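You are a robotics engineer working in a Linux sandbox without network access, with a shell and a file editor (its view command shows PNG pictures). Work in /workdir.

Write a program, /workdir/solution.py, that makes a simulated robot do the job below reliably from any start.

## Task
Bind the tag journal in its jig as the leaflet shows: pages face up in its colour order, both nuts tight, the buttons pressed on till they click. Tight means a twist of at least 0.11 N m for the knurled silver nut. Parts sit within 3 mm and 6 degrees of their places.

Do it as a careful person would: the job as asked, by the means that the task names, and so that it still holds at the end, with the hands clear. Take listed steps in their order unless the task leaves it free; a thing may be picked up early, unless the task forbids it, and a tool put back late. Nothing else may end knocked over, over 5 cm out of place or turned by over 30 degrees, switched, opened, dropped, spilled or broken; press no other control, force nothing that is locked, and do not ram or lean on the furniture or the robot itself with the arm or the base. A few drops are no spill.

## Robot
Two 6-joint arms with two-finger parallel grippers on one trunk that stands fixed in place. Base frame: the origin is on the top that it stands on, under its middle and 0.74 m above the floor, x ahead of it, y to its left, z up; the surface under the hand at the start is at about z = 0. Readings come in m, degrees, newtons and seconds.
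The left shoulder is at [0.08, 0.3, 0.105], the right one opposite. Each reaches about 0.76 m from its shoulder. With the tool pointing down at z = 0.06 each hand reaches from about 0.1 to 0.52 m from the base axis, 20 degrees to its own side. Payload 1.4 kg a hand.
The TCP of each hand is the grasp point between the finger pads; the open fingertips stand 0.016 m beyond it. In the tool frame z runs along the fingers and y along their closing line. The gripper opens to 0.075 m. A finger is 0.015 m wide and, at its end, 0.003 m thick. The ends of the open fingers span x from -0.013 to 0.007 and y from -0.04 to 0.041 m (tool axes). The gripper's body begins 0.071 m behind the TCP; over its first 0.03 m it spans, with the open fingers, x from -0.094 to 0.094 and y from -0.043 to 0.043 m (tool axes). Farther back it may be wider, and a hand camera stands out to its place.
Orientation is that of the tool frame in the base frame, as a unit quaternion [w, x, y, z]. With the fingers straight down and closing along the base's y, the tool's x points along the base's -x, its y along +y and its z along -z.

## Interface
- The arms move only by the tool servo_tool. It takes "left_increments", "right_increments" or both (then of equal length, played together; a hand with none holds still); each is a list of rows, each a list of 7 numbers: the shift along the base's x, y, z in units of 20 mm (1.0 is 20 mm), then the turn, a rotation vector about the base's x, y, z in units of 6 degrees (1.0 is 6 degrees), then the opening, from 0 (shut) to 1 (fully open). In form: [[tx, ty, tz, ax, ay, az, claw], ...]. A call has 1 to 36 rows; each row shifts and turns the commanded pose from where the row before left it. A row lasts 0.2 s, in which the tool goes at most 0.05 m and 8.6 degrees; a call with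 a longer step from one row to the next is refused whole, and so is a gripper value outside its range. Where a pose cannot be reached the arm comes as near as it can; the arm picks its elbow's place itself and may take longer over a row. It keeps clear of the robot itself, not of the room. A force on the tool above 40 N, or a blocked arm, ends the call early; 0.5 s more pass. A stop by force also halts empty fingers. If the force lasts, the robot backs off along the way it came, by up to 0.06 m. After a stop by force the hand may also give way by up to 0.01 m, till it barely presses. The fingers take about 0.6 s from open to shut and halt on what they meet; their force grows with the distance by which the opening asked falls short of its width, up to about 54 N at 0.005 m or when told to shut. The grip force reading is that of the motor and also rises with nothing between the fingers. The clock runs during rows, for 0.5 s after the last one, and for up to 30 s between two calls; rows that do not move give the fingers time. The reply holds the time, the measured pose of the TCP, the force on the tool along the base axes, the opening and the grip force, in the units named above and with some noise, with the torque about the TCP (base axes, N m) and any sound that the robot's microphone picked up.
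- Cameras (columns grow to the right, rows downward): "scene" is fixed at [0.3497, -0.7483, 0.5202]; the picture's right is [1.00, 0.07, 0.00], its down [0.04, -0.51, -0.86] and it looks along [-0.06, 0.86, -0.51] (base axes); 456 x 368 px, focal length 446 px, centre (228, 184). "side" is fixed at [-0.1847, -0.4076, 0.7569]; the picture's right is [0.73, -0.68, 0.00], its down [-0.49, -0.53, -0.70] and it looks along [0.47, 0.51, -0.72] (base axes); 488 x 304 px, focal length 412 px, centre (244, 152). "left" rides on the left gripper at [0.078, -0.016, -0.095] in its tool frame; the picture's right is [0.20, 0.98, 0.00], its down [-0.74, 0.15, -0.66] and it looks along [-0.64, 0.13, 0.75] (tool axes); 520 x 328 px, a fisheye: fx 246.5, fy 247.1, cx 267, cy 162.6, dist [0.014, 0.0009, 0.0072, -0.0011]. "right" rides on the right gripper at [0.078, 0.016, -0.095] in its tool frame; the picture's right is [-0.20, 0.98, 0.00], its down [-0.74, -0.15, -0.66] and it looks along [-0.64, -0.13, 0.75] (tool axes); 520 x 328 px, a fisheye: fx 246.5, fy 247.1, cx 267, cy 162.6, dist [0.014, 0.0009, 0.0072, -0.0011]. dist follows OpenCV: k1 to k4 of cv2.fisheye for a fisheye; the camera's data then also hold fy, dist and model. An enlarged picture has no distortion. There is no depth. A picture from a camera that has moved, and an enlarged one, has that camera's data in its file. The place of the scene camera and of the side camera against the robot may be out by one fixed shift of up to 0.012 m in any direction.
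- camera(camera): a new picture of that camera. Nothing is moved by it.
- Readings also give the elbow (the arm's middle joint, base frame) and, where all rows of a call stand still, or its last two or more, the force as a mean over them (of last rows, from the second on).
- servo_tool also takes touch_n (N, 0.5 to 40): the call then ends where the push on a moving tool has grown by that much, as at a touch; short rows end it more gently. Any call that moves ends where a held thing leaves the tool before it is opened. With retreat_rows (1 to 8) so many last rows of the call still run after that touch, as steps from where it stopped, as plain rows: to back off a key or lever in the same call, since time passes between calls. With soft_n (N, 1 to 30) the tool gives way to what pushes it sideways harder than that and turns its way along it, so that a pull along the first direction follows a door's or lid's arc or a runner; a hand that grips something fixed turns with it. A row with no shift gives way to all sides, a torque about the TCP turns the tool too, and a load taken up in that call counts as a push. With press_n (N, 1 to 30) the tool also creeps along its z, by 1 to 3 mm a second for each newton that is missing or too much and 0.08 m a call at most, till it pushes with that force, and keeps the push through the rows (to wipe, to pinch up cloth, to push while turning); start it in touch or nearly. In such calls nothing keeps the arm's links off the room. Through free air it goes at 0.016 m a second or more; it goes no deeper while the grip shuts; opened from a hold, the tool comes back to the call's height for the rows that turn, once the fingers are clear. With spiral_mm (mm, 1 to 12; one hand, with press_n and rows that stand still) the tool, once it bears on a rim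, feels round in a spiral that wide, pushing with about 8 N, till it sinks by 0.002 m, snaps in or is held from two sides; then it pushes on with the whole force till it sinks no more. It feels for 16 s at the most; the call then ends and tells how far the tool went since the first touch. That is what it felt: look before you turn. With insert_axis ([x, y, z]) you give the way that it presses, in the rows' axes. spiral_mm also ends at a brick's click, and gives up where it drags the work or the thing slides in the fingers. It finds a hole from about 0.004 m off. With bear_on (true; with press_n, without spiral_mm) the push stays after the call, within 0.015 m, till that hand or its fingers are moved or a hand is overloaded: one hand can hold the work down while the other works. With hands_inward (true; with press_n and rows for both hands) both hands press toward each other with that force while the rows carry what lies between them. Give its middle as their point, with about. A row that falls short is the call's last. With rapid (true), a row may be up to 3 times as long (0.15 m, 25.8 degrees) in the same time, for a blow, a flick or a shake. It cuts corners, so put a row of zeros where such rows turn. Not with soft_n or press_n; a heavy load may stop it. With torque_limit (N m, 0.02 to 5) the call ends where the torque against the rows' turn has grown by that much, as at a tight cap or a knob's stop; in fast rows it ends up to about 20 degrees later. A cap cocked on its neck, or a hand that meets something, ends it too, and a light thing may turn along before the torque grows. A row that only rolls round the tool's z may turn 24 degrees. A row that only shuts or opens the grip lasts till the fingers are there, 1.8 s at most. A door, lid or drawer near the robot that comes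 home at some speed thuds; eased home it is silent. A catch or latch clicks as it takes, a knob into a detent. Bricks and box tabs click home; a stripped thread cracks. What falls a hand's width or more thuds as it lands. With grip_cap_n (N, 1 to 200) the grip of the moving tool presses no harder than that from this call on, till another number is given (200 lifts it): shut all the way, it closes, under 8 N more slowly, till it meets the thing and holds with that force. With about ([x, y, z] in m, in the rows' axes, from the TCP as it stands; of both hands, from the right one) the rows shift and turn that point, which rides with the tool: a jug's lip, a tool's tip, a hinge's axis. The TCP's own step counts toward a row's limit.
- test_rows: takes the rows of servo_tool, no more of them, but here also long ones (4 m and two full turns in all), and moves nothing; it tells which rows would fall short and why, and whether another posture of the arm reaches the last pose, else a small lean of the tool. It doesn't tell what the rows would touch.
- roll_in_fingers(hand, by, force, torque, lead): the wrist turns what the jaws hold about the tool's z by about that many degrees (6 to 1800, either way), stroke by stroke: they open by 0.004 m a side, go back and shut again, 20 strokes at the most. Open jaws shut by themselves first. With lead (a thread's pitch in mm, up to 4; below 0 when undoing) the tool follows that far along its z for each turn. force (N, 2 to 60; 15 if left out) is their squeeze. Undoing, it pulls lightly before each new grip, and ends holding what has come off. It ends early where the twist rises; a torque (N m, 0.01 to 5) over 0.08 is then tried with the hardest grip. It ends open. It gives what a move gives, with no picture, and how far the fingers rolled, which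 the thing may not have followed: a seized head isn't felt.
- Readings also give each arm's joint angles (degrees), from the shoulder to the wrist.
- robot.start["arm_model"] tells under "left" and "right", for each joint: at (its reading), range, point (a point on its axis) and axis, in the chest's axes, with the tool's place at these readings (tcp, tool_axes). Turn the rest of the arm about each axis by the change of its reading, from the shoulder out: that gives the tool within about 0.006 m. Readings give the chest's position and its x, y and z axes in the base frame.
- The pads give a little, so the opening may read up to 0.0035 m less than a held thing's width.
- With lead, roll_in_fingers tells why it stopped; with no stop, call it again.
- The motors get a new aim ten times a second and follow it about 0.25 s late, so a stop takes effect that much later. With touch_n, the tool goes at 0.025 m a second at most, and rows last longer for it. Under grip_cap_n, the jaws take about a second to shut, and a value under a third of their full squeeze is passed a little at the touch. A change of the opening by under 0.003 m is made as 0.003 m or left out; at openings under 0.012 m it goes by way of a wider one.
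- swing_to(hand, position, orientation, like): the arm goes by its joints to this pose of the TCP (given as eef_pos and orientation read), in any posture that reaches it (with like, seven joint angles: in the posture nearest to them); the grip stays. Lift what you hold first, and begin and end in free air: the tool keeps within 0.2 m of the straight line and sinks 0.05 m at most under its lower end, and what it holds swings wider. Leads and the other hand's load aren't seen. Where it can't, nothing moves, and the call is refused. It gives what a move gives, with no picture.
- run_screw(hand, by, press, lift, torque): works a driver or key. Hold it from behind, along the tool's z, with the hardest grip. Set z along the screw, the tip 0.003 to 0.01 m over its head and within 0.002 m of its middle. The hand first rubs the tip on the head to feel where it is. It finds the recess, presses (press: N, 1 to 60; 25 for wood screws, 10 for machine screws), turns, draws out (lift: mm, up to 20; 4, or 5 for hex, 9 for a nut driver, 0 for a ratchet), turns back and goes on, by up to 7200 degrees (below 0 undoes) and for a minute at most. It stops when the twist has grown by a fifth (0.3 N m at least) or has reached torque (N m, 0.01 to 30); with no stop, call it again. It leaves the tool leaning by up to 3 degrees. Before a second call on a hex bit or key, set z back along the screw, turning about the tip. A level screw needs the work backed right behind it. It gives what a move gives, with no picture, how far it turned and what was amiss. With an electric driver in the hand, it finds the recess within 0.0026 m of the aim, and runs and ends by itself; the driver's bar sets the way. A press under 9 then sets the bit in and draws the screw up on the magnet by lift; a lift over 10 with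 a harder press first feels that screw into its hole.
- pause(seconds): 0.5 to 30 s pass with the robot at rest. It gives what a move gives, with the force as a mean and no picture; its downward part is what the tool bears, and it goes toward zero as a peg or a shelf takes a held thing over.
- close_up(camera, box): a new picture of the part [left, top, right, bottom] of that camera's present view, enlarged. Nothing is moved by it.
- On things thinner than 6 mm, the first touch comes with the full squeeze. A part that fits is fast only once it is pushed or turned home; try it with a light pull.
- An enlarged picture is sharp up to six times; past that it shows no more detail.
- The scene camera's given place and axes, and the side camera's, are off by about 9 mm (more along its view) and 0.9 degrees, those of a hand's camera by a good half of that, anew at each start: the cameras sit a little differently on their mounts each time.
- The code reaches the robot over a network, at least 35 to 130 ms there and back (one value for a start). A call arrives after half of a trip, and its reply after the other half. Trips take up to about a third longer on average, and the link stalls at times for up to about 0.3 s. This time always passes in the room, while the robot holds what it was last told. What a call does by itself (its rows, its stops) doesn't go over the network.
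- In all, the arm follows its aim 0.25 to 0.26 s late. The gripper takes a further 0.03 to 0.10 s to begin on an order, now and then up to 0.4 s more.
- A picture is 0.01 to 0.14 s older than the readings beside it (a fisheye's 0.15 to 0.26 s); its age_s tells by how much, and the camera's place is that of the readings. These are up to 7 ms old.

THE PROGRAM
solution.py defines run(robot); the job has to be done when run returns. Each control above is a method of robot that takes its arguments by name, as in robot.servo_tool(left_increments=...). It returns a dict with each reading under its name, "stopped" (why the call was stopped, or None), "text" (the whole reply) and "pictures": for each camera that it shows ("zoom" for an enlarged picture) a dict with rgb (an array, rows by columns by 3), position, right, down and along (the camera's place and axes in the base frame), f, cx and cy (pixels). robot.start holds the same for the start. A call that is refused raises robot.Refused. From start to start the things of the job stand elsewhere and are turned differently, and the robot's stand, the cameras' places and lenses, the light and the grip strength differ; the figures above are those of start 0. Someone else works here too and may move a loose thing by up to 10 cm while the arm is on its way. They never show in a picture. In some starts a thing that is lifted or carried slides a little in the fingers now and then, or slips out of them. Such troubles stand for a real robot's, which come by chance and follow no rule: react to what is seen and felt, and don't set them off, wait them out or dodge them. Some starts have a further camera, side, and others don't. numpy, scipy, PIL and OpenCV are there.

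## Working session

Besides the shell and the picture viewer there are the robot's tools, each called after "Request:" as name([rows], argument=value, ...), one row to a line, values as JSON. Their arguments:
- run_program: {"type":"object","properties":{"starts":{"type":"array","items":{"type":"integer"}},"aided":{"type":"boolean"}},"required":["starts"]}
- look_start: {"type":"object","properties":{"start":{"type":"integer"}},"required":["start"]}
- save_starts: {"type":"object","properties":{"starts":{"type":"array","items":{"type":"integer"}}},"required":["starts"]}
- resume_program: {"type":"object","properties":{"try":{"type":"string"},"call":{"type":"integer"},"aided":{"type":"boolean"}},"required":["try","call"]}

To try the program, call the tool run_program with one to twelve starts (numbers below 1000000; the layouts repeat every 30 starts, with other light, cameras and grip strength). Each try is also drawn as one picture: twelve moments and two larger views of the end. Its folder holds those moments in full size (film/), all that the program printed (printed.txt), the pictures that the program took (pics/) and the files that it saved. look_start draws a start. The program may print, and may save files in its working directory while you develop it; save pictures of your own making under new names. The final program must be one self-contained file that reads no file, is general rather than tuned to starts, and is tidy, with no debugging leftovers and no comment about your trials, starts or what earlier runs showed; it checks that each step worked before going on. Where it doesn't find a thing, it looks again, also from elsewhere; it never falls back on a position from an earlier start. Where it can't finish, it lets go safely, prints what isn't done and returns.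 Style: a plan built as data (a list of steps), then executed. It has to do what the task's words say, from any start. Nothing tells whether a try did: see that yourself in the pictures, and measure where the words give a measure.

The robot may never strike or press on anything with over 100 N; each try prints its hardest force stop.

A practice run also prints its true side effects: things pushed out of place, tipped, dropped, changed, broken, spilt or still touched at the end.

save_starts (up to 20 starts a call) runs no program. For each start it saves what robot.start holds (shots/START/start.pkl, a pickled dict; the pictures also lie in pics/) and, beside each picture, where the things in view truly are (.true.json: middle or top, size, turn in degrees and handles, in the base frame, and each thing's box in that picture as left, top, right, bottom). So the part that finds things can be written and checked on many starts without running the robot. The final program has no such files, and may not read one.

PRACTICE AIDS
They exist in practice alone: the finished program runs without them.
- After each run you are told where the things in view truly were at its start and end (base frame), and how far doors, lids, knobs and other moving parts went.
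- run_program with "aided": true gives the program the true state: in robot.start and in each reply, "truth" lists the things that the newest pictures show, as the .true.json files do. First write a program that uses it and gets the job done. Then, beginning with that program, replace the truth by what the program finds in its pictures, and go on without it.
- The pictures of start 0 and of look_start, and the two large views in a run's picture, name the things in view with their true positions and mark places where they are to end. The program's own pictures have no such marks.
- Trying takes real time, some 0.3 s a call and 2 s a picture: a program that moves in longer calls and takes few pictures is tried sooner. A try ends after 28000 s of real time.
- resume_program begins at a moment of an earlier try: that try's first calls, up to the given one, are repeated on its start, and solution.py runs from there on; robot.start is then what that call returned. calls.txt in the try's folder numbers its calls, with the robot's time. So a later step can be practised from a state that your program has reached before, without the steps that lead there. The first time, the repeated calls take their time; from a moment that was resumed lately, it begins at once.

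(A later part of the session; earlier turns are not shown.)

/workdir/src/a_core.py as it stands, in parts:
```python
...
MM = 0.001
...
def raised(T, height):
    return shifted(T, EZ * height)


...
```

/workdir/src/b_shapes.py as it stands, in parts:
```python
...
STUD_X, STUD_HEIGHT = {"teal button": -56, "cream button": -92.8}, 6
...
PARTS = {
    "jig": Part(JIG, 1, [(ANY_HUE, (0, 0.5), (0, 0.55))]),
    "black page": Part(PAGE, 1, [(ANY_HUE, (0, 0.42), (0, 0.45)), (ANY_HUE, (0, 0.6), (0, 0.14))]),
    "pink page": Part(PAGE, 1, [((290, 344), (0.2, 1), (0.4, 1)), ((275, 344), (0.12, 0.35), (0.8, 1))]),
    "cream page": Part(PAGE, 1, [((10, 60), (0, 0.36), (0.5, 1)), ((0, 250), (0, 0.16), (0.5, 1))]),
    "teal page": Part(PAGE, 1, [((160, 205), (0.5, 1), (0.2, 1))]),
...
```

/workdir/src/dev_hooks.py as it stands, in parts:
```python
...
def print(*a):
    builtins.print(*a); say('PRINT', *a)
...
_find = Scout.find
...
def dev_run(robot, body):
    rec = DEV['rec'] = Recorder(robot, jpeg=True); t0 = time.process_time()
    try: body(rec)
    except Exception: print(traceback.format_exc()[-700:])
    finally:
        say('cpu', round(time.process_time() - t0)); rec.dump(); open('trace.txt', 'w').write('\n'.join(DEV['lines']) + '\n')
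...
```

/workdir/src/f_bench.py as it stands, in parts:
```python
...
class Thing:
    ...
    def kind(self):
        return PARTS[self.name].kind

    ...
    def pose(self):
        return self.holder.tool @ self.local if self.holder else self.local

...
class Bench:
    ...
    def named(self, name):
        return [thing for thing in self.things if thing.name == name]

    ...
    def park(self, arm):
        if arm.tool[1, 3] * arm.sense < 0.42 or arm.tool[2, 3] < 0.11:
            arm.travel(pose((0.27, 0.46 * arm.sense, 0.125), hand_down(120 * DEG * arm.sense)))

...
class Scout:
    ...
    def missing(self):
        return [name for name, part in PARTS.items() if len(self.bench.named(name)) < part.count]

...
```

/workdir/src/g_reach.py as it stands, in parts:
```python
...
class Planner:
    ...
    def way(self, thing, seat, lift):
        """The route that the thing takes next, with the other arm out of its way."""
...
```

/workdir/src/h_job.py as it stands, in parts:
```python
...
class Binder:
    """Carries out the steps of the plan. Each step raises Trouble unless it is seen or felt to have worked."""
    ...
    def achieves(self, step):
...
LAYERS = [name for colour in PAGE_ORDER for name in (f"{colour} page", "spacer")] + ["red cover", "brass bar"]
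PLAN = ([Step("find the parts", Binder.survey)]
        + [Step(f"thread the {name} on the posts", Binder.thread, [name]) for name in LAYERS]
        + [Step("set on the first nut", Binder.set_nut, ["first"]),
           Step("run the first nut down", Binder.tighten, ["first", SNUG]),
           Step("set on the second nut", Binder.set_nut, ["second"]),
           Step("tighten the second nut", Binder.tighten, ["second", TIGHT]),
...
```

```bash
cd /workdir && ./tr.py 032:171 0..56 -w 190 | grep -v "obs . \(jig\|posts\)" | cut -c1-190
```

```text
[0] STEP thread the black page on the posts
[1] servo r 10 tool [269.1 -459.0 125.5] lag [-0.9 1.0 0.5] F [1 -1 0] Mz 0.03 op 75.0 0.0
[2] TEST False 21 left hand would fall short: row 10 (row 10: the arm would meet the robot's body; short by 0.005 m and 0.0 degrees; another posture
[3] TEST False 19 left hand would fall short: row 10 (row 10: the arm would meet the robot's body; short by 0.006 m and 0.0 degrees; another posture
[3] TEST True 58 left hand would fall short: row 10 (row 10: the arm would meet the robot's body; short by 0.006 m and 0.0 degrees; another posture
[3] WAY black page [191.9 344.2 19.6] [0.1 0.0 57.0] left cost 76 z [-0.1 -5.0 -56.8] x [-0.0 -1.0] op 74 ('REST', array([410.0, 90.0, 9.0]))
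[4] servo l 28 tool [191.5 400.7 87.0] lag [-0.6 0.7 1.9] F [0 0 1] Mz 0.01 op 75.0 0.0
[5] servo l 3 tool [191.0 400.3 86.1] lag [-0.8 -0.0 0.1] F [1 0 2] Mz -0.02 op 75.0 0.0
[7] obs l black page True q98 sh0.63 chi1 [-0.1 -0.2 0.7 0.1 -0.0 0.2] at [191.9 397.5 17.1] L T[1,1,0] y-90 t0
[8] servo l 10 tool [191.8 397.7 43.2] lag [-0.1 -1.8 -0.1] F [0 -1 2] Mz 0.0 op 75.0 0.0
[9] obs l black page True q95 sh0.65 chi0 [-0.3 -0.4 0.3 0.0 -0.0 -0.0] at [191.9 397.5 17.1] L T[1,1,0] y-90 t0
[10] servo l 8 tool [192.6 399.5 33.0] lag [0.7 -0.1 0.8] F [1 0 2] Mz -0.04 op 75.0 0.0
[11] obs l black page True q97 sh0.66 chi1 [0.3 -0.2 0.1 0.0 -0.0 -0.0] at [192.1 397.4 17.1] L T[1,1,0] y-90 t0
[12] servo l 5 tool [192.4 399.2 30.4] lag [0.4 -0.4 0.2] F [1 0 1] Mz -0.02 op 75.0 0.2
[13] servo l 5 25 tool [192.8 399.6 30.2] lag [0.5 0.2 -0.1] F [0 -1 0] Mz -0.02 op 55.4 25.6
[14] servo l 7 tool [192.8 400.2 56.4] lag [0.1 0.7 -1.8] F [1 0 -2] Mz 0.01 op 55.4 25.3
[15] obs l black page True q94 sh0.60 chi1 [-0.0 -0.7 0.3 -0.0 0.1 0.1] at [1.6 0.7 13.1] T[1,1,0] y-90 t0
[16] servo l 35 tool [410.6 94.0 44.6] lag [0.0 1.2 2.6] F [-1 0 2] Mz 0.01 op 55.4 25.8
[17] obs l black page True q97 sh0.60 chi0 [-0.0 -0.0 0.1 -0.0 0.0 0.0] at [1.6 0.7 13.1] T[3,1,1] y-90 t1
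[18] servo l 5 tool [410.5 93.4 27.1] lag [-0.2 0.6 -0.4] F [0 0 2] Mz -0.04 op 55.4 25.2
[19] servo l 7 tool [410.2 92.6 23.6] lag [-0.5 -0.2 1.2] F [4 -1 6] Mz 0.0 op 55.4 25.5
[20] servo l 3 tool [410.3 92.6 24.1] lag [-0.1 -0.1 1.1] F [0 0 0] Mz -0.02 op 66.5 0.1
[21] servo l 7 tool [410.7 91.4 45.1] lag [0.4 -1.2 -4.0] F [1 0 -2] Mz 0.0 op 66.5 0.1
[22] obs l black page True q97 sh0.65 chi1 [-0.5 -0.6 -1.6 -0.1 0.4 0.1] at [409.3 89.3 9.1] L T[3,2,0] y-90 t0
[22] WAY black page [409.1 35.8 11.6] [0.0 0.0 57.0] left cost 16 z [-0.0 -0.0 -57.0] x [0.0 1.0] op 74 
[24] servo l 38 tool [409.0 88.1 79.3] lag [-0.2 -0.2 0.3] F [3 -2 2] Mz -0.03 op 66.5 0.0
[25] servo l 3 tool [409.2 88.3 78.1] lag [0.1 0.1 -1.1] F [5 -3 1] Mz -0.01 op 74.3 0.0
[27] obs l black page True q92 sh1.00 chi4 [0.1 -0.5 0.5 0.1 -0.0 0.0] at [409.1 89.6 9.1] L T[3,2,0] y-90 t0
[28] servo l 10 tool [408.2 89.3 38.7] lag [-1.1 0.8 1.6] F [1 -1 2] Mz -0.03 op 74.3 0.1
[29] obs l black page True q91 sh1.00 chi7 [0.5 1.1 -0.7 -0.0 0.1 0.1] at [409.3 89.9 9.0] L T[3,2,0] y-90 t0
[30] servo l 9 tool [408.0 88.9 25.7] lag [-1.3 -0.0 -0.3] F [-2 1 1] Mz 0.03 op 74.3 0.1
[31] obs l black page True q91 sh1.00 chi0 [0.1 0.1 0.0 -0.0 0.1 0.0] at [409.3 89.9 9.0] L T[3,2,0] y-90 t0
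[32] servo l 4 tool [408.6 89.8 23.6] lag [-0.7 0.8 -0.4] F [3 -3 0] Mz 0.0 op 74.3 0.1
[33] servo l 5 25 tool [408.5 88.9 23.8] lag [-0.5 -0.5 0.0] F [0 0 1] Mz 0.01 op 55.4 26.0
[34] servo l 7 tool [410.0 88.9 49.2] lag [1.3 -0.1 -2.5] F [0 0 -2] Mz 0.01 op 55.4 26.2
[35] obs l black page True q88/76/76 sh0.93 chi1/0/0 [-0.4 -0.5 0.3 -0.1 -0.1 0.4] at [0.6 0.4 14.5] T[2,1,0] y-90 t0
[36] servo l 17 tool [293.7 52.3 90.9] lag [-1.3 0.7 0.0] F [4 -4 1] Mz -0.01 op 55.4 26.3
[37] obs l black page True q82/72/82 sh0.30 chi1/1/0 [0.0 -0.2 -0.4 0.0 -0.0 0.0] at [0.5 0.4 14.7] T[3,2,0] y-90 t0
[38] servo l 7 tool [294.2 81.0 85.8] lag [-0.6 -0.5 -0.3] F [3 -5 1] Mz 0.05 op 55.4 26.0
[39] obs l black page True q85/84/84 sh0.36 chi0/0/0 [-0.0 -0.1 -0.2 0.1 -0.0 0.0] at [0.5 0.4 14.8] T[1,0,0] y-90 t0
[40] servo l 6 tool [294.8 81.4 82.9] lag [-0.2 -0.3 0.7] F [1 -2 0] Mz 0.0 op 55.4 26.3
[41] obs l black page True q82/83/83 sh0.38 chi0/0/0 [0.0 -0.2 -0.2 -0.1 0.0 -0.0] at [0.4 0.4 14.7] T[3,2,1] y-90 t0
[42] servo l 5 tool [295.0 82.0 79.5] lag [0.0 0.3 -0.6] F [3 -4 1] Mz 0.06 op 55.4 25.3
[43] obs l black page True q85/85/85 sh0.39 chi0/0/0 [0.0 -0.1 -0.2 -0.0 -0.0 0.0] at [0.4 0.4 14.7] T[3,1,1] y-90 t0
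[44] servo l 5 tool [294.7 82.2 77.5] lag [-0.3 0.6 0.1] F [3 -3 1] Mz 0.04 op 55.4 26.1
[45] servo l 5 tool [296.0 81.8 76.4] lag [0.8 0.5 1.5] F [-2 1 0] Mz 0.0 op 55.4 25.3
[46] servo l 5 tool [295.5 81.4 73.8] lag [0.9 0.1 1.4] F [-2 2 0] Mz 0.0 op 55.4 26.2
[47] servo l 5 tool [295.7 81.1 72.7] lag [1.4 -0.3 2.8] F [0 0 2] Mz 0.03 op 55.4 26.1
[47] SINKS black page True from [-0.1 0.1 2.3] to [0.7 -0.6 -4.5]
[48] servo l 3 tool [295.8 81.4 64.1] lag [0.7 -0.3 2.4] F [0 0 2] Mz 0.0 op 55.4 26.0
[49] servo l 11 tool [296.5 82.3 31.2] lag [1.4 0.5 1.6] F [-1 -1 2] Mz -0.03 op 55.4 25.9
[50] servo l 3 tool [296.7 82.5 30.9] lag [1.6 0.7 1.3] F [-2 1 1] Mz 0.02 op 66.5 0.2
[51] servo l 7 tool [298.1 82.5 56.5] lag [1.3 -0.1 0.6] F [2 -3 -1] Mz 0.0 op 66.5 0.1
[52] obs l black page False q52/57/57 sh0.91 chi6/9/2 [0.3 3.9 3.8 0.4 -0.1 0.2] at [295.3 82.0 12.5] T[4,2,1] y-90 t0
[53] servo l 7 tool [297.5 83.6 80.8] lag [-0.5 0.8 -0.8] F [0 -1 -2] Mz 0.03 op 66.5 0.1
[54] obs l black page True q88/62/66 sh0.88 chi3/10/2 [1.1 0.6 1.3 -0.0 0.1 0.1] at [296.0 82.3 13.2] T[3,1,0] y-90 t0
[54] SEATED black page [0.6 0.4 0.6 -0.0 0.2 0.1]
[54] STATE 106 (2, 'thread the black page on the posts')
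[54] STEP thread the spacer on the posts
[55] TEST True 30 every row is in reach
[55] WAY spacer [181.2 228.6 18.6] [-0.0 0.0 57.0] left cost 8 z [0.0 -0.0 -57.0] x [0.0 1.0] op 74 
[56] servo l 14 tool [181.7 228.7 88.1] lag [0.2 0.9 2.3] F [0 0 2] Mz -0.02 op 66.5 0.0
```

```bash
cd /workdir && cat build.sh src/test_small.py && cat > src/test_survey.py <<'E'

def _survey_only(robot):
    b = Binder(robot); B = b.bench
    b.achieves(PLAN[0]); print('survey', len(robot.log), b.scout.missing())
    for name in b.scout.missing():
        try: _find(b.scout, name)
        except Trouble as e: print(e)
        print('after find', len(robot.log), b.scout.missing()); break
    jig, pile, out = B.jig, 0, []
    def do(name, seat, lift):
        L = [t for t in B.named(name) if t.loose]
        if not L: return
        th = max(L, key=b.scout._urgency)
        try:
            r = b.planner.way(th, seat, lift)
            if r.cost > 65 or r.rest is not None: out.append(f"{name}:{r.arm.side[0]}{r.cost:.0f}{'R' * (r.rest is not None)}")
        except Trouble as e: out.append('!! ' + str(e)); return
        th.local, th.fitted = seat, True
    B.make_way_for = lambda arm: None
    for arm in B.arms: B.park(arm)
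    for n in LAYERS: do(n, raised(jig.pose, pile + .003), .06 - pile); pile += PARTS[n].kind.height
    for y in (.018, -.018): do('nut', jig.pose @ pose((0, y, .044)), .02)
    for n in STUD_X: do(n, jig.pose @ pose((STUD_X[n] * MM, 0, .04)), .02)
    print(*out)
def run(robot): dev_run(robot, _survey_only)
E
./build.sh src/test_survey.py; python off31.py 0 1 2 3 4 5 7 9 16 17 21 28 | tail -8 | cut -c1-200
```

```text
#!/bin/bash
# usage: build.sh tail.py
cat src/[a-h]_*.py src/dev_rec.py src/dev_hooks.py "$@" > solution.py
python -c "import ast;ast.parse(open('solution.py').read())"

def _small(robot):
    b = Binder(robot); B = b.bench
    def fetch(b, name, seat):
        arm = b._fetch(name, B.jig.pose @ pose(seat), 20 * MM); th = arm.held
        c, T = b.planner.placing(arm, th, inverse(th.local), B.jig.pose @ pose(seat), 16 * MM)
        say('FETCHED', name, c, round(slant(inverse(th.local))))
        b._put_down(arm, b.planner.rests(th))
        (th if th in B.things else b.scout.find(name)).fitted = True
    def tour(b):
        for arm, place in itertools.product(B.arms[::-1], FURTHER_LOOKS):
            B.make_way_for(arm)
            with suppress(Trouble): arm.travel(lookout(arm, *place))
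            arm.open()
    for st in [PLAN[0]] + [Step('fetch ' + n, fetch, [n, s]) for n, s in (('nut', (0, .018, .044)), ('nut', (0, -.018, .044)), ('teal button', (-.056, 0, .037)), ('cream button', (-.093, 0, .037)))] + [Step('tour', tour), LAST_STEP]:
        if not b.achieves(st): print('FAILED', st.title); b.achieves(Step('free', Binder.free_hands))
def run(robot): dev_run(robot, _small)
56 60
```

Request:
run_program(starts=[180,181,182,183,184,185,186,187,188,189,190,191], aided=true)

```text
start 180: the program ran to its end; ended at 218 s after 76 calls; force stops 0; side effects: none; picture: runs/033_start180/film.png
truly, at the start (base frame, m): black tag page middle [0.243, 0.295, 0.02], turned -90.0 degrees; brown spacer strip middle [0.233, 0.18, 0.019], turned -90.0 degrees; pink tag page middle [0.338, -0.195, 0.02], turned -90.0 degrees; brown spacer strip middle [0.233, 0.124, 0.019], turned -90.0 degrees; cream tag page middle [0.433, 0.145, 0.02], turned -90.0 degrees; brown spacer strip middle [0.233, 0.068, 0.019], turned -90.0 degrees; teal tag page middle [0.338, 0.295, 0.02], turned -90.0 degrees; brown spacer strip middle [0.233, 0.012, 0.019], turned -90.0 degrees; yellow tag page middle [0.338, 0.145, 0.02], turned -90.0 degrees; brown spacer strip middle [0.233, -0.044, 0.019], turned -90.0 degrees; purple tag page middle [0.433, 0.295, 0.02], turned -90.0 degrees; brown spacer strip middle [0.233, -0.1, 0.019], turned -90.0 degrees; red front cover middle [0.433, -0.195, 0.022], turned -90.0 degrees; brass binding bar middle [0.233, -0.18, 0.019], turned -90.0 degrees; knurled silver nut middle [0.11, 0.001, 0.006], turned 85.0 degrees; knurled silver nut middle [0.065, -0.1, 0.006], turned 15.0 degrees
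truly, at the end (base frame, m): black tag page middle [0.243, 0.295, 0.02], turned -90.0 degrees; brown spacer strip middle [0.233, 0.18, 0.019], turned -90.0 degrees; pink tag page middle [0.338, -0.195, 0.02], turned -90.0 degrees; brown spacer strip middle [0.233, 0.124, 0.019], turned -90.0 degrees; cream tag page middle [0.433, 0.145, 0.02], turned -90.0 degrees; brown spacer strip middle [0.233, 0.068, 0.019], turned -90.0 degrees; teal tag page middle [0.338, 0.295, 0.02], turned -90.0 degrees; brown spacer strip middle [0.233, 0.012, 0.019], turned -90.0 degrees; yellow tag page middle [0.338, 0.145, 0.02], turned -90.0 degrees; brown spacer strip middle [0.233, -0.044, 0.019], turned -90.0 degrees; purple tag page middle [0.433, 0.295, 0.02], turned -90.0 degrees; brown spacer strip middle [0.233, -0.1, 0.019], turned -90.0 degrees; red front cover middle [0.433, -0.195, 0.022], turned -90.0 degrees; brass binding bar middle [0.233, -0.18, 0.019], turned -90.0 degrees; knurled silver nut middle [0.11, 0.001, 0.006], turned 85.0 degrees; knurled silver nut middle [0.065, -0.1, 0.006], turned 15.0 degrees
survey 74 []
pink page:r119 cream page:l74 teal page:l71 yellow page:l71 purple page:l73 spacer:r0R

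start 181: the program ran to its end; ended at 283 s after 81 calls; force stops 0; side effects: none; picture: runs/033_start181/film.png
truly, at the start (base frame, m): black tag page middle [0.243, 0.095, 0.02], turned -90.0 degrees; brown spacer strip middle [0.233, -0.02, 0.019], turned -90.0 degrees; pink tag page middle [0.338, -0.395, 0.02], turned -90.0 degrees; brown spacer strip middle [0.233, -0.076, 0.019], turned -90.0 degrees; cream tag page middle [0.433, -0.055, 0.02], turned -90.0 degrees; brown spacer strip middle [0.233, -0.132, 0.019], turned -90.0 degrees; teal tag page middle [0.338, 0.095, 0.02], turned -90.0 degrees; brown spacer strip middle [0.233, -0.188, 0.019], turned -90.0 degrees; yellow tag page middle [0.338, -0.055, 0.02], turned -90.0 degrees; brown spacer strip middle [0.233, -0.244, 0.019], turned -90.0 degrees; purple tag page middle [0.433, 0.095, 0.02], turned -90.0 degrees; brown spacer strip middle [0.233, -0.3, 0.019], turned -90.0 degrees; red front cover middle [0.433, -0.395, 0.022], turned -90.0 degrees; brass binding bar middle [0.233, -0.38, 0.019], turned -90.0 degrees; knurled silver nut middle [0.254, -0.571, 0.015], turned -171.0 degrees; large cream button middle [0.362, -0.497, 0.014], turned 75.0 degrees
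truly, at the end (base frame, m): black tag page middle [0.243, 0.095, 0.02], turned -90.0 degrees; brown spacer strip middle [0.233, -0.02, 0.019], turned -90.0 degrees; pink tag page middle [0.338, -0.395, 0.02], turned -90.0 degrees; brown spacer strip middle [0.233, -0.076, 0.019], turned -90.0 degrees; cream tag page middle [0.433, -0.055, 0.02], turned -90.0 degrees; brown spacer strip middle [0.233, -0.132, 0.019], turned -90.0 degrees; teal tag page middle [0.338, 0.095, 0.02], turned -90.0 degrees; brown spacer strip middle [0.233, -0.188, 0.019], turned -90.0 degrees; yellow tag page middle [0.338, -0.055, 0.02], turned -90.0 degrees; brown spacer strip middle [0.233, -0.244, 0.019], turned -90.0 degrees; purple tag page middle [0.433, 0.095, 0.02], turned -90.0 degrees; brown spacer strip middle [0.233, -0.3, 0.019], turned -90.0 degrees; red front cover middle [0.433, -0.395, 0.022], turned -90.0 degrees; brass binding bar middle [0.233, -0.38, 0.019], turned -90.0 degrees; knurled silver nut middle [0.254, -0.571, 0.015], turned -171.0 degrees; knurled silver nut middle [0.177, -0.56, 0.007], turned -93.0 degrees
survey 82 []
cream page:r118 teal page:l68R purple page:l11R nut:r98R

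start 182: the program ran to its end; ended at 162 s after 55 calls; force stops 0; side effects: none; picture: runs/033_start182/film.png
truly, at the start (base frame, m): black tag page middle [0.243, 0.245, 0.02], turned -90.0 degrees; brown spacer strip middle [0.233, 0.13, 0.019], turned -90.0 degrees; pink tag page middle [0.338, -0.245, 0.02], turned -90.0 degrees; brown spacer strip middle [0.233, 0.074, 0.019], turned -90.0 degrees; cream tag page middle [0.433, 0.095, 0.02], turned -90.0 degrees; brown spacer strip middle [0.233, 0.018, 0.019], turned -90.0 degrees; teal tag page middle [0.338, 0.245, 0.02], turned -90.0 degrees; brown spacer strip middle [0.233, -0.038, 0.019], turned -90.0 degrees; yellow tag page middle [0.338, 0.095, 0.02], turned -90.0 degrees; brown spacer strip middle [0.233, -0.094, 0.019], turned -90.0 degrees; purple tag page middle [0.433, 0.245, 0.02], turned -90.0 degrees; brown spacer strip middle [0.233, -0.15, 0.019], turned -90.0 degrees; red front cover middle [0.433, -0.245, 0.022], turned -90.0 degrees; brass binding bar middle [0.233, -0.23, 0.019], turned -90.0 degrees; knurled silver nut middle [0.164, -0.076, 0.006], turned -64.0 degrees; knurled silver nut middle [0.132, -0.256, 0.006], turned -108.0 degrees
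truly, at the end (base frame, m): black tag page middle [0.243, 0.245, 0.02], turned -90.0 degrees; brown spacer strip middle [0.233, 0.13, 0.019], turned -90.0 degrees; pink tag page middle [0.338, -0.245, 0.02], turned -90.0 degrees; brown spacer strip middle [0.233, 0.074, 0.019], turned -90.0 degrees; cream tag page middle [0.433, 0.095, 0.02], turned -90.0 degrees; brown spacer strip middle [0.233, 0.018, 0.019], turned -90.0 degrees; teal tag page middle [0.338, 0.245, 0.02], turned -90.0 degrees; brown spacer strip middle [0.233, -0.038, 0.019], turned -90.0 degrees; yellow tag page middle [0.338, 0.095, 0.02], turned -90.0 degrees; brown spacer strip middle [0.233, -0.094, 0.019], turned -90.0 degrees; purple tag page middle [0.433, 0.245, 0.02], turned -90.0 degrees; brown spacer strip middle [0.233, -0.15, 0.019], turned -90.0 degrees; red front cover middle [0.433, -0.245, 0.022], turned -90.0 degrees; brass binding bar middle [0.233, -0.23, 0.019], turned -90.0 degrees; knurled silver nut middle [0.164, -0.076, 0.006], turned -64.0 degrees; knurled silver nut middle [0.132, -0.256, 0.006], turned -108.0 degrees
survey 54 []
pink page:r73 cream page:l98 teal page:l96 yellow page:l96 purple page:l97 nut:r72

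start 183: the program ran to its end; ended at 236 s after 73 calls; force stops 0; side effects: none; picture: runs/033_start183/film.png
truly, at the start (base frame, m): black tag page middle [0.243, 0.195, 0.02], turned -90.0 degrees; brown spacer strip middle [0.233, 0.08, 0.019], turned -90.0 degrees; pink tag page middle [0.338, -0.295, 0.02], turned -90.0 degrees; brown spacer strip middle [0.233, 0.024, 0.019], turned -90.0 degrees; cream tag page middle [0.433, 0.045, 0.02], turned -90.0 degrees; brown spacer strip middle [0.233, -0.032, 0.019], turned -90.0 degrees; teal tag page middle [0.338, 0.195, 0.02], turned -90.0 degrees; brown spacer strip middle [0.233, -0.088, 0.019], turned -90.0 degrees; yellow tag page middle [0.338, 0.045, 0.02], turned -90.0 degrees; brown spacer strip middle [0.233, -0.144, 0.019], turned -90.0 degrees; purple tag page middle [0.433, 0.195, 0.02], turned -90.0 degrees; brown spacer strip middle [0.233, -0.2, 0.019], turned -90.0 degrees; red front cover middle [0.433, -0.295, 0.022], turned -90.0 degrees; brass binding bar middle [0.233, -0.28, 0.019], turned -90.0 degrees; knurled silver nut middle [0.165, -0.077, 0.006], turned 3.0 degrees; knurled silver nut middle [0.109, -0.183, 0.006], turned 52.0 degrees
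truly, at the end (base frame, m): black tag page middle [0.243, 0.195, 0.02], turned -90.0 degrees; brown spacer strip middle [0.233, 0.08, 0.019], turned -90.0 degrees; pink tag page middle [0.338, -0.295, 0.02], turned -90.0 degrees; brown spacer strip middle [0.233, 0.024, 0.019], turned -90.0 degrees; cream tag page middle [0.433, 0.045, 0.02], turned -90.0 degrees; brown spacer strip middle [0.233, -0.032, 0.019], turned -90.0 degrees; teal tag page middle [0.338, 0.195, 0.02], turned -90.0 degrees; brown spacer strip middle [0.233, -0.088, 0.019], turned -90.0 degrees; yellow tag page middle [0.338, 0.045, 0.02], turned -90.0 degrees; brown spacer strip middle [0.233, -0.144, 0.019], turned -90.0 degrees; purple tag page middle [0.433, 0.195, 0.02], turned -90.0 degrees; brown spacer strip middle [0.233, -0.2, 0.019], turned -90.0 degrees; red front cover middle [0.433, -0.295, 0.022], turned -90.0 degrees; brass binding bar middle [0.233, -0.28, 0.019], turned -90.0 degrees; knurled silver nut middle [0.165, -0.077, 0.006], turned 3.0 degrees; knurled silver nut middle [0.109, -0.183, 0.006], turned 52.0 degrees
survey 72 []
cream page:l127 teal page:l126 yellow page:r119 purple page:l126

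start 184: the program ran to its end; ended at 869 s after 329 calls; force stops 0; side effects: none; picture: runs/033_start184/film.png
truly, at the start (base frame, m): black tag page middle [0.243, 0.295, 0.02], turned -90.0 degrees; brown spacer strip middle [0.233, 0.18, 0.019], turned -90.0 degrees; pink tag page middle [0.338, -0.195, 0.02], turned -90.0 degrees; brown spacer strip middle [0.233, 0.124, 0.019], turned -90.0 degrees; cream tag page middle [0.433, 0.145, 0.02], turned -90.0 degrees; brown spacer strip middle [0.233, 0.068, 0.019], turned -90.0 degrees; teal tag page middle [0.338, 0.295, 0.02], turned -90.0 degrees; brown spacer strip middle [0.233, 0.012, 0.019], turned -90.0 degrees; yellow tag page middle [0.338, 0.145, 0.02], turned -90.0 degrees; brown spacer strip middle [0.233, -0.044, 0.019], turned -90.0 degrees; purple tag page middle [0.433, 0.295, 0.02], turned -90.0 degrees; brown spacer strip middle [0.233, -0.1, 0.019], turned -90.0 degrees; red front cover middle [0.433, -0.195, 0.022], turned -90.0 degrees; brass binding bar middle [0.233, -0.18, 0.019], turned -90.0 degrees; knurled silver nut middle [0.284, -0.422, 0.007], turned 174.0 degrees; knurled silver nut middle [0.219, -0.362, 0.015], turned 78.0 degrees
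truly, at the end (base frame, m): black tag page middle [0.243, 0.295, 0.02], turned -90.0 degrees; brown spacer strip middle [0.233, 0.18, 0.019], turned -90.0 degrees; pink tag page middle [0.338, -0.195, 0.02], turned -90.0 degrees; brown spacer strip middle [0.233, 0.124, 0.019], turned -90.0 degrees; cream tag page middle [0.433, 0.145, 0.02], turned -90.0 degrees; brown spacer strip middle [0.233, 0.068, 0.019], turned -90.0 degrees; teal tag page middle [0.338, 0.295, 0.02], turned -90.0 degrees; brown spacer strip middle [0.233, 0.012, 0.019], turned -90.0 degrees; yellow tag page middle [0.338, 0.145, 0.02], turned -90.0 degrees; brown spacer strip middle [0.233, -0.044, 0.019], turned -90.0 degrees; purple tag page middle [0.433, 0.295, 0.02], turned -90.0 degrees; brown spacer strip middle [0.233, -0.1, 0.019], turned -90.0 degrees; red front cover middle [0.433, -0.195, 0.022], turned -90.0 degrees; brass binding bar middle [0.233, -0.18, 0.019], turned -90.0 degrees; knurled silver nut middle [0.284, -0.422, 0.007], turned 174.0 degrees; knurled silver nut middle [0.219, -0.362, 0.015], turned 78.0 degrees
survey 144 ['teal button']
after find 330 []
pink page:r126 cream page:l68 teal page:l67 yellow page:l67 purple page:l67

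start 185: the program ran to its end; ended at 133 s after 52 calls; force stops 0; side effects: none; picture: runs/033_start185/film.png
truly, at the start (base frame, m): black tag page middle [0.243, 0.295, 0.02], turned -90.0 degrees; brown spacer strip middle [0.233, 0.18, 0.019], turned -90.0 degrees; pink tag page middle [0.338, -0.195, 0.02], turned -90.0 degrees; brown spacer strip middle [0.233, 0.124, 0.019], turned -90.0 degrees; cream tag page middle [0.433, 0.145, 0.02], turned -90.0 degrees; brown spacer strip middle [0.233, 0.068, 0.019], turned -90.0 degrees; teal tag page middle [0.338, 0.295, 0.02], turned -90.0 degrees; brown spacer strip middle [0.233, 0.012, 0.019], turned -90.0 degrees; yellow tag page middle [0.338, 0.145, 0.02], turned -90.0 degrees; brown spacer strip middle [0.233, -0.044, 0.019], turned -90.0 degrees; purple tag page middle [0.433, 0.295, 0.02], turned -90.0 degrees; brown spacer strip middle [0.233, -0.1, 0.019], turned -90.0 degrees; red front cover middle [0.433, -0.195, 0.022], turned -90.0 degrees; brass binding bar middle [0.233, -0.18, 0.019], turned -90.0 degrees; knurled silver nut middle [0.194, -0.262, 0.015], turned -115.0 degrees; knurled silver nut middle [0.267, -0.135, 0.015], turned 16.0 degrees
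truly, at the end (base frame, m): black tag page middle [0.243, 0.295, 0.02], turned -90.0 degrees; brown spacer strip middle [0.233, 0.18, 0.019], turned -90.0 degrees; pink tag page middle [0.338, -0.195, 0.02], turned -90.0 degrees; brown spacer strip middle [0.233, 0.124, 0.019], turned -90.0 degrees; cream tag page middle [0.433, 0.145, 0.02], turned -90.0 degrees; brown spacer strip middle [0.233, 0.068, 0.019], turned -90.0 degrees; teal tag page middle [0.338, 0.295, 0.02], turned -90.0 degrees; brown spacer strip middle [0.233, 0.012, 0.019], turned -90.0 degrees; yellow tag page middle [0.338, 0.145, 0.02], turned -90.0 degrees; brown spacer strip middle [0.233, -0.044, 0.019], turned -90.0 degrees; purple tag page middle [0.433, 0.295, 0.02], turned -90.0 degrees; brown spacer strip middle [0.233, -0.1, 0.019], turned -90.0 degrees; red front cover middle [0.433, -0.195, 0.022], turned -90.0 degrees; brass binding bar middle [0.233, -0.18, 0.019], turned -90.0 degrees; knurled silver nut middle [0.194, -0.262, 0.015], turned -115.0 degrees; knurled silver nut middle [0.267, -0.135, 0.015], turned 16.0 degrees
survey 51 []
pink page:r98 cream page:l78 teal page:l76 yellow page:l75 purple page:l76 spacer:r0R

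start 186: the program ran to its end; ended at 163 s after 57 calls; force stops 0; side effects: none; picture: runs/033_start186/film.png
truly, at the start (base frame, m): black tag page middle [0.243, 0.295, 0.02], turned -90.0 degrees; brown spacer strip middle [0.233, 0.18, 0.019], turned -90.0 degrees; pink tag page middle [0.338, -0.195, 0.02], turned -90.0 degrees; brown spacer strip middle [0.233, 0.124, 0.019], turned -90.0 degrees; cream tag page middle [0.433, 0.145, 0.02], turned -90.0 degrees; brown spacer strip middle [0.233, 0.068, 0.019], turned -90.0 degrees; teal tag page middle [0.338, 0.295, 0.02], turned -90.0 degrees; brown spacer strip middle [0.233, 0.012, 0.019], turned -90.0 degrees; yellow tag page middle [0.338, 0.145, 0.02], turned -90.0 degrees; brown spacer strip middle [0.233, -0.044, 0.019], turned -90.0 degrees; purple tag page middle [0.433, 0.295, 0.02], turned -90.0 degrees; brown spacer strip middle [0.233, -0.1, 0.019], turned -90.0 degrees; red front cover middle [0.433, -0.195, 0.022], turned -90.0 degrees; brass binding bar middle [0.233, -0.18, 0.019], turned -90.0 degrees; knurled silver nut middle [0.156, 0.065, 0.006], turned 22.0 degrees; knurled silver nut middle [0.286, -0.251, 0.015], turned -96.0 degrees
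truly, at the end (base frame, m): black tag page middle [0.243, 0.295, 0.02], turned -90.0 degrees; brown spacer strip middle [0.233, 0.18, 0.019], turned -90.0 degrees; pink tag page middle [0.338, -0.195, 0.02], turned -90.0 degrees; brown spacer strip middle [0.233, 0.124, 0.019], turned -90.0 degrees; cream tag page middle [0.433, 0.145, 0.02], turned -90.0 degrees; brown spacer strip middle [0.233, 0.068, 0.019], turned -90.0 degrees; teal tag page middle [0.338, 0.295, 0.02], turned -90.0 degrees; brown spacer strip middle [0.233, 0.012, 0.019], turned -90.0 degrees; yellow tag page middle [0.338, 0.145, 0.02], turned -90.0 degrees; brown spacer strip middle [0.233, -0.044, 0.019], turned -90.0 degrees; purple tag page middle [0.433, 0.295, 0.02], turned -90.0 degrees; brown spacer strip middle [0.233, -0.1, 0.019], turned -90.0 degrees; red front cover middle [0.433, -0.195, 0.022], turned -90.0 degrees; brass binding bar middle [0.233, -0.18, 0.019], turned -90.0 degrees; knurled silver nut middle [0.156, 0.065, 0.006], turned 22.0 degrees; knurled silver nut middle [0.286, -0.251, 0.015], turned -96.0 degrees
survey 56 []
pink page:r119 cream page:l72 teal page:l69 yellow page:l69 purple page:l71

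start 187: the program ran to its end; ended at 221 s after 79 calls; force stops 0; side effects: none; picture: runs/033_start187/film.png
truly, at the start (base frame, m): black tag page middle [0.243, 0.395, 0.02], turned -90.0 degrees; brown spacer strip middle [0.233, 0.28, 0.019], turned -90.0 degrees; pink tag page middle [0.338, -0.095, 0.02], turned -90.0 degrees; brown spacer strip middle [0.233, 0.224, 0.019], turned -90.0 degrees; cream tag page middle [0.433, 0.245, 0.02], turned -90.0 degrees; brown spacer strip middle [0.233, 0.168, 0.019], turned -90.0 degrees; teal tag page middle [0.338, 0.395, 0.02], turned -90.0 degrees; brown spacer strip middle [0.233, 0.112, 0.019], turned -90.0 degrees; yellow tag page middle [0.338, 0.245, 0.02], turned -90.0 degrees; brown spacer strip middle [0.233, 0.056, 0.019], turned -90.0 degrees; purple tag page middle [0.433, 0.395, 0.02], turned -90.0 degrees; brown spacer strip middle [0.233, 0.0, 0.019], turned -90.0 degrees; red front cover middle [0.433, -0.095, 0.022], turned -90.0 degrees; brass binding bar middle [0.233, -0.08, 0.019], turned -90.0 degrees; knurled silver nut middle [0.12, 0.095, 0.006], turned -107.0 degrees; knurled silver nut middle [0.173, -0.16, 0.006], turned 83.0 degrees
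truly, at the end (base frame, m): black tag page middle [0.243, 0.395, 0.02], turned -90.0 degrees; brown spacer strip middle [0.233, 0.28, 0.019], turned -90.0 degrees; pink tag page middle [0.338, -0.095, 0.02], turned -90.0 degrees; brown spacer strip middle [0.233, 0.224, 0.019], turned -90.0 degrees; cream tag page middle [0.433, 0.245, 0.02], turned -90.0 degrees; brown spacer strip middle [0.233, 0.168, 0.019], turned -90.0 degrees; teal tag page middle [0.338, 0.395, 0.02], turned -90.0 degrees; brown spacer strip middle [0.233, 0.112, 0.019], turned -90.0 degrees; yellow tag page middle [0.338, 0.245, 0.02], turned -90.0 degrees; brown spacer strip middle [0.233, 0.056, 0.019], turned -90.0 degrees; purple tag page middle [0.433, 0.395, 0.02], turned -90.0 degrees; brown spacer strip middle [0.233, 0.0, 0.019], turned -90.0 degrees; red front cover middle [0.433, -0.095, 0.022], turned -90.0 degrees; brass binding bar middle [0.233, -0.08, 0.019], turned -90.0 degrees; knurled silver nut middle [0.12, 0.095, 0.006], turned -107.0 degrees; knurled silver nut middle [0.173, -0.16, 0.006], turned 83.0 degrees
survey 78 []
pink page:l76 teal page:l67 purple page:l70 spacer:l23R red cover:l75 nut:r65 teal button:r190R

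start 188: the program ran to its end; ended at 197 s after 74 calls; force stops 0; side effects: none; picture: runs/033_start188/film.png
truly, at the start (base frame, m): black tag page middle [0.243, 0.295, 0.02], turned -90.0 degrees; brown spacer strip middle [0.233, 0.18, 0.019], turned -90.0 degrees; pink tag page middle [0.338, -0.195, 0.02], turned -90.0 degrees; brown spacer strip middle [0.233, 0.124, 0.019], turned -90.0 degrees; cream tag page middle [0.433, 0.145, 0.02], turned -90.0 degrees; brown spacer strip middle [0.233, 0.068, 0.019], turned -90.0 degrees; teal tag page middle [0.338, 0.295, 0.02], turned -90.0 degrees; brown spacer strip middle [0.233, 0.012, 0.019], turned -90.0 degrees; yellow tag page middle [0.338, 0.145, 0.02], turned -90.0 degrees; brown spacer strip middle [0.233, -0.044, 0.019], turned -90.0 degrees; purple tag page middle [0.433, 0.295, 0.02], turned -90.0 degrees; brown spacer strip middle [0.233, -0.1, 0.019], turned -90.0 degrees; red front cover middle [0.433, -0.195, 0.022], turned -90.0 degrees; brass binding bar middle [0.233, -0.18, 0.019], turned -90.0 degrees; knurled silver nut middle [0.286, -0.125, 0.015], turned -175.0 degrees; knurled silver nut middle [0.218, -0.368, 0.015], turned 150.0 degrees
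truly, at the end (base frame, m): black tag page middle [0.243, 0.295, 0.02], turned -90.0 degrees; brown spacer strip middle [0.233, 0.18, 0.019], turned -90.0 degrees; pink tag page middle [0.338, -0.195, 0.02], turned -90.0 degrees; brown spacer strip middle [0.233, 0.124, 0.019], turned -90.0 degrees; cream tag page middle [0.433, 0.145, 0.02], turned -90.0 degrees; brown spacer strip middle [0.233, 0.068, 0.019], turned -90.0 degrees; teal tag page middle [0.338, 0.295, 0.02], turned -90.0 degrees; brown spacer strip middle [0.233, 0.012, 0.019], turned -90.0 degrees; yellow tag page middle [0.338, 0.145, 0.02], turned -90.0 degrees; brown spacer strip middle [0.233, -0.044, 0.019], turned -90.0 degrees; purple tag page middle [0.433, 0.295, 0.02], turned -90.0 degrees; brown spacer strip middle [0.233, -0.1, 0.019], turned -90.0 degrees; red front cover middle [0.433, -0.195, 0.022], turned -90.0 degrees; brass binding bar middle [0.233, -0.18, 0.019], turned -90.0 degrees; knurled silver nut middle [0.286, -0.125, 0.015], turned -175.0 degrees; knurled silver nut middle [0.218, -0.368, 0.015], turned 150.0 degrees
survey 74 []
pink page:r73 cream page:l69 teal page:l68 yellow page:l68 purple page:l68 nut:r74

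start 189: the program ran to its end; ended at 196 s after 76 calls; force stops 0; side effects: none; picture: runs/033_start189/film.png
truly, at the start (base frame, m): black tag page middle [0.243, 0.395, 0.02], turned -90.0 degrees; brown spacer strip middle [0.233, 0.28, 0.019], turned -90.0 degrees; pink tag page middle [0.338, -0.095, 0.02], turned -90.0 degrees; brown spacer strip middle [0.233, 0.224, 0.019], turned -90.0 degrees; cream tag page middle [0.433, 0.245, 0.02], turned -90.0 degrees; brown spacer strip middle [0.233, 0.168, 0.019], turned -90.0 degrees; teal tag page middle [0.338, 0.395, 0.02], turned -90.0 degrees; brown spacer strip middle [0.233, 0.112, 0.019], turned -90.0 degrees; yellow tag page middle [0.338, 0.245, 0.02], turned -90.0 degrees; brown spacer strip middle [0.233, 0.056, 0.019], turned -90.0 degrees; purple tag page middle [0.433, 0.395, 0.02], turned -90.0 degrees; brown spacer strip middle [0.233, 0.0, 0.019], turned -90.0 degrees; red front cover middle [0.433, -0.095, 0.022], turned -90.0 degrees; brass binding bar middle [0.233, -0.08, 0.019], turned -90.0 degrees; knurled silver nut middle [0.148, 0.034, 0.006], turned -101.0 degrees; knurled silver nut middle [0.299, -0.267, 0.015], turned -180.0 degrees
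truly, at the end (base frame, m): black tag page middle [0.243, 0.395, 0.02], turned -90.0 degrees; brown spacer strip middle [0.233, 0.28, 0.019], turned -90.0 degrees; pink tag page middle [0.338, -0.095, 0.02], turned -90.0 degrees; brown spacer strip middle [0.233, 0.224, 0.019], turned -90.0 degrees; cream tag page middle [0.433, 0.245, 0.02], turned -90.0 degrees; brown spacer strip middle [0.233, 0.168, 0.019], turned -90.0 degrees; teal tag page middle [0.338, 0.395, 0.02], turned -90.0 degrees; brown spacer strip middle [0.233, 0.112, 0.019], turned -90.0 degrees; yellow tag page middle [0.338, 0.245, 0.02], turned -90.0 degrees; brown spacer strip middle [0.233, 0.056, 0.019], turned -90.0 degrees; purple tag page middle [0.433, 0.395, 0.02], turned -90.0 degrees; brown spacer strip middle [0.233, 0.0, 0.019], turned -90.0 degrees; red front cover middle [0.433, -0.095, 0.022], turned -90.0 degrees; brass binding bar middle [0.233, -0.08, 0.019], turned -90.0 degrees; knurled silver nut middle [0.148, 0.034, 0.006], turned -101.0 degrees; knurled silver nut middle [0.299, -0.267, 0.015], turned -180.0 degrees
survey 74 []
pink page:l76 teal page:l71 purple page:l68 red cover:l72 nut:r1R

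start 190: the program ran to its end; ended at 385 s after 127 calls; force stops 0; side effects: none; picture: runs/033_start190/film.png
truly, at the start (base frame, m): black tag page middle [0.243, 0.195, 0.02], turned -90.0 degrees; brown spacer strip middle [0.233, 0.08, 0.019], turned -90.0 degrees; pink tag page middle [0.338, -0.295, 0.02], turned -90.0 degrees; brown spacer strip middle [0.233, 0.024, 0.019], turned -90.0 degrees; cream tag page middle [0.433, 0.045, 0.02], turned -90.0 degrees; brown spacer strip middle [0.233, -0.032, 0.019], turned -90.0 degrees; teal tag page middle [0.338, 0.195, 0.02], turned -90.0 degrees; brown spacer strip middle [0.233, -0.088, 0.019], turned -90.0 degrees; yellow tag page middle [0.338, 0.045, 0.02], turned -90.0 degrees; brown spacer strip middle [0.233, -0.144, 0.019], turned -90.0 degrees; purple tag page middle [0.433, 0.195, 0.02], turned -90.0 degrees; brown spacer strip middle [0.233, -0.2, 0.019], turned -90.0 degrees; red front cover middle [0.433, -0.295, 0.022], turned -90.0 degrees; brass binding bar middle [0.233, -0.28, 0.019], turned -90.0 degrees; knurled silver nut middle [0.272, -0.406, 0.015], turned -125.0 degrees; knurled silver nut middle [0.256, -0.456, 0.015], turned -164.0 degrees
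truly, at the end (base frame, m): black tag page middle [0.243, 0.195, 0.02], turned -90.0 degrees; brown spacer strip middle [0.233, 0.08, 0.019], turned -90.0 degrees; pink tag page middle [0.338, -0.295, 0.02], turned -90.0 degrees; brown spacer strip middle [0.233, 0.024, 0.019], turned -90.0 degrees; cream tag page middle [0.433, 0.045, 0.02], turned -90.0 degrees; brown spacer strip middle [0.233, -0.032, 0.019], turned -90.0 degrees; teal tag page middle [0.338, 0.195, 0.02], turned -90.0 degrees; brown spacer strip middle [0.233, -0.088, 0.019], turned -90.0 degrees; yellow tag page middle [0.338, 0.045, 0.02], turned -90.0 degrees; brown spacer strip middle [0.233, -0.144, 0.019], turned -90.0 degrees; purple tag page middle [0.433, 0.195, 0.02], turned -90.0 degrees; brown spacer strip middle [0.233, -0.2, 0.019], turned -90.0 degrees; red front cover middle [0.433, -0.295, 0.022], turned -90.0 degrees; brass binding bar middle [0.233, -0.28, 0.019], turned -90.0 degrees; knurled silver nut middle [0.272, -0.406, 0.015], turned -125.0 degrees; knurled silver nut middle [0.256, -0.456, 0.015], turned -164.0 degrees
survey 127 []
cream page:l124 teal page:l124 yellow page:r117 purple page:l124

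start 191: the program ran to its end; ended at 232 s after 69 calls; force stops 0; side effects: none; picture: runs/033_start191/film.png
truly, at the start (base frame, m): black tag page middle [0.243, 0.195, 0.02], turned -90.0 degrees; brown spacer strip middle [0.233, 0.08, 0.019], turned -90.0 degrees; pink tag page middle [0.338, -0.295, 0.02], turned -90.0 degrees; brown spacer strip middle [0.233, 0.024, 0.019], turned -90.0 degrees; cream tag page middle [0.433, 0.045, 0.02], turned -90.0 degrees; brown spacer strip middle [0.233, -0.032, 0.019], turned -90.0 degrees; teal tag page middle [0.338, 0.195, 0.02], turned -90.0 degrees; brown spacer strip middle [0.233, -0.088, 0.019], turned -90.0 degrees; yellow tag page middle [0.338, 0.045, 0.02], turned -90.0 degrees; brown spacer strip middle [0.233, -0.144, 0.019], turned -90.0 degrees; purple tag page middle [0.433, 0.195, 0.02], turned -90.0 degrees; brown spacer strip middle [0.233, -0.2, 0.019], turned -90.0 degrees; red front cover middle [0.433, -0.295, 0.022], turned -90.0 degrees; brass binding bar middle [0.233, -0.28, 0.019], turned -90.0 degrees; knurled silver nut middle [0.168, -0.044, 0.006], turned -25.0 degrees; knurled silver nut middle [0.251, -0.49, 0.015], turned 34.0 degrees
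truly, at the end (base frame, m): black tag page middle [0.243, 0.195, 0.02], turned -90.0 degrees; brown spacer strip middle [0.233, 0.08, 0.019], turned -90.0 degrees; pink tag page middle [0.338, -0.295, 0.02], turned -90.0 degrees; brown spacer strip middle [0.233, 0.024, 0.019], turned -90.0 degrees; cream tag page middle [0.433, 0.045, 0.02], turned -90.0 degrees; brown spacer strip middle [0.233, -0.032, 0.019], turned -90.0 degrees; teal tag page middle [0.338, 0.195, 0.02], turned -90.0 degrees; brown spacer strip middle [0.233, -0.088, 0.019], turned -90.0 degrees; yellow tag page middle [0.338, 0.045, 0.02], turned -90.0 degrees; brown spacer strip middle [0.233, -0.144, 0.019], turned -90.0 degrees; purple tag page middle [0.433, 0.195, 0.02], turned -90.0 degrees; brown spacer strip middle [0.233, -0.2, 0.019], turned -90.0 degrees; red front cover middle [0.433, -0.295, 0.022], turned -90.0 degrees; brass binding bar middle [0.233, -0.28, 0.019], turned -90.0 degrees; knurled silver nut middle [0.168, -0.044, 0.006], turned -25.0 degrees; knurled silver nut middle [0.251, -0.49, 0.015], turned 34.0 degrees
survey 69 []
cream page:l132 teal page:l131 yellow page:r119 purple page:l132
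```

```bash
cd /workdir && sed -i 's/th.local, th.fitted = seat, True/th.local, th.fitted = raised(seat, -.003), True/' src/test_survey.py; for s in 180 181 182 183 184 185 186 187 188 189 190 191; do echo -n "$s: "; grep "identify [a-z]" runs/033_start$s/trace.txt | tail -2 | cut -c1-100 | tr '\n' ' '; echo; done; grep -h "identify teal button" runs/0*_start{4,34,64,154}/trace.txt 2>/dev/null| cut -c1-100
```

```text
180: [70]   identify teal button [ 505.3 -261.2    7.0] [0.97, 0.97, 0.95]  [73]   identify brass bar [ 229.6 -179.7   14.5] [1.0, 1.0] T[1,0,0] y-90 t0 
181: [78]   identify nut [ 170.4 -554.8    6.5] [0.71, 0.71, 0.7] T[9,-2,-1] y-93 t90 [81]   identify teal button [ 503.3 -471.1    7.0] [0.96, 0.96, 0.96]  
182: [44]   identify spacer [ 232.0 -148.9   14.5] [1.0, 1.0] T[0,-1,0] y-90 t0 [53]   identify cream button [ 378.3 -480.0    7.0] [0.92, 0.91, 0.91]  
183: [67]   identify cream button [ 419.4 -514.9    7.0] [0.97, 0.96, 0.95]  [71]   identify teal button [ 497.7 -362.0    7.0] [0.93, 0.92, 0.91]  
184: [56]   identify nut [ 226.0 -356.0    6.5] [0.92, 0.92, 0.16] T[-7,-2,2] y78 t0 [329]   identify teal button [ 508.5 -351.8    7.0] [0.81, 0.81, 0.73]  
185: [43]   identify red cover [ 428.1 -146.5   12.1] [0.99, 0.99] T[4,5,8] y-90 t0 [50]   identify teal button [ 367.7 -389.5    7.0] [0.98, 0.97, 0.97]  
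186: [48]   identify red cover [ 438.3 -133.2   13.1] [0.99, 0.99] T[-3,-7,3] y-90 t0 [51]   identify spacer [234.8 177.3  22.2] [0.92, 0.91] T[-1,-5,0] y-90 t0 
187: [47]   identify spacer [225.9  57.5  15.2] [1.0, 1.0] T[7,0,0] y-90 t0 [77]   identify teal button [ 508.5 -166.3    7.0] [0.83, 0.83, 0.74]  
188: [60]   identify teal button [ 283.6 -385.1    7.0] [0.98, 0.98, 0.98]  [73]   identify brass bar [ 209.9 -182.9   13.4] [1.0, 1.0] T[19,3,0] y-90 t0 
189: [47]   identify spacer [231.2  63.4  15.5] [1.0, 1.0] T[2,-6,0] y-90 t0 [73]   identify cream button [ 507.7 -179.4    7.0] [1.0, 1.0, 0.99]  
190: [91]   identify teal button [ 396.9 -483.9    6.5] [0.96, 0.96, 0.96]  [126]   identify purple page [419.5 246.8  17.0] [0.92, 0.92] T[14,2,0] y-90 t0 
191: [67]   identify nut [ 239.7 -492.4    6.5] [1.0, 1.0, 0.22] T[10,1,0] y34 t0 [68]   identify cream button [ 301.7 -500.4    6.5] [1.0, 1.0, 0.99]  
[69]   identify teal button [ 509.3 -356.6    7.0] [0.97, 0.97, 0.97] 
[71]   identify teal button [ 504.0 -347.9    7.0] [0.96, 0.96, 0.96] 
```

```bash
cd /workdir && awk '/identify/' runs/033_start184/trace.txt | grep -E "\[ ?(48|49|50|51|52)[0-9]\.[0-9] -3[3-7]" | cut -c1-120; grep "servo r" runs/033_start184/trace.txt | cut -c1-70 | grep -E "\[ ?(39|40|41|29|30)[0-9]\.[0-9] -(2[3-9]|3|4|5)" | head -20; grep -E "purple|identify None \[ ?4[0-4][0-9]\.. +2[3-6]" runs/033_start190/trace.txt | cut -c1-140 | head
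```

```text
[44]   identify nut [ 480.4 -353.5    6.5] [0.78, 0.76, 0.67] T[-202,-63,-3] y174 t90
[329]   identify teal button [ 508.5 -351.8    7.0] [0.81, 0.81, 0.73] 
[38]    servo r 15 tool [ 299.7 -239.8  119.3] lag [-0.3  0.2 -0.7] F 
[54]    servo r 29 tool [ 298.8 -368.8  119.4] lag [-1.3  1.2 -0.7] F 
[59]    servo r 19 tool [ 299.8 -420.3  119.7] lag [ 0.0 -0.7 -0.3] F 
[64]    servo r 14 tool [ 398.5 -518.7  119.1] lag [-1.5  1.3 -0.9] F 
[67]    servo r 14 tool [ 399.7 -400.5  119.7] lag [-0.3 -0.4 -0.3] F 
[70]    servo r 31 tool [ 401.2 -280.3  119.5] lag [ 1.1 -0.2 -0.5] F 
[284]    servo r 48 tool [ 300.2 -239.9  120.9] lag [0.2 0.1 0.9] F [-
[317]    servo r 29 tool [ 298.1 -370.6  119.9] lag [-2.1 -0.3 -0.3] F
[321]    servo r 19 tool [ 300.9 -420.1  119.8] lag [ 0.8 -0.1 -0.2] F
[327]    servo r 14 tool [ 398.8 -519.7  120.4] lag [-1.2  0.4  0.5] F
[126]    obs l purple page True q92 sh0.83 chi0 [-0.0  0.0  0.0 -0.0 -0.0  0.0] at [419.2 246.7  17.1] L T[14,2,0] y-90 t0
[126]   identify purple page [419.5 246.8  17.0] [0.92, 0.92] T[14,2,0] y-90 t0
[127]  WAY purple page [419.3 193.2  19.5] [-0.0 -0.0 57.0] left cost 124 z [  0.0  -9.9 -56.1] x [-0.0  1.0] op 74 
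[127] PRINT cream page:l124 teal page:l124 yellow page:r117 purple page:l124
```

```bash
cd /workdir && ./show.py 033:184 44 329 -c 2 -best; cp pics/m.png pics/m1.png; ./show.py 033:184 44 329 -c 2 -raw; python - <<'E'
import cv2,numpy as np
cv2.imwrite('pics/m.png',np.vstack([cv2.imread('pics/m1.png'),cv2.imread('pics/m.png')]))
E
./tr.py 033:184 44..44 | cut -c1-200
```

```text
[44] obs r nut True q76 sh1.00 chi0 [1.3 -0.4 -1.4 -1.7 1.6 0.2] at [485.0 -358.4 5.0] T[-202,-63,-3] y174 t90
[44] identify nut [480.4 -353.5 6.5] [0.78, 0.76, 0.67] T[-202,-63,-3] y174 t90
```

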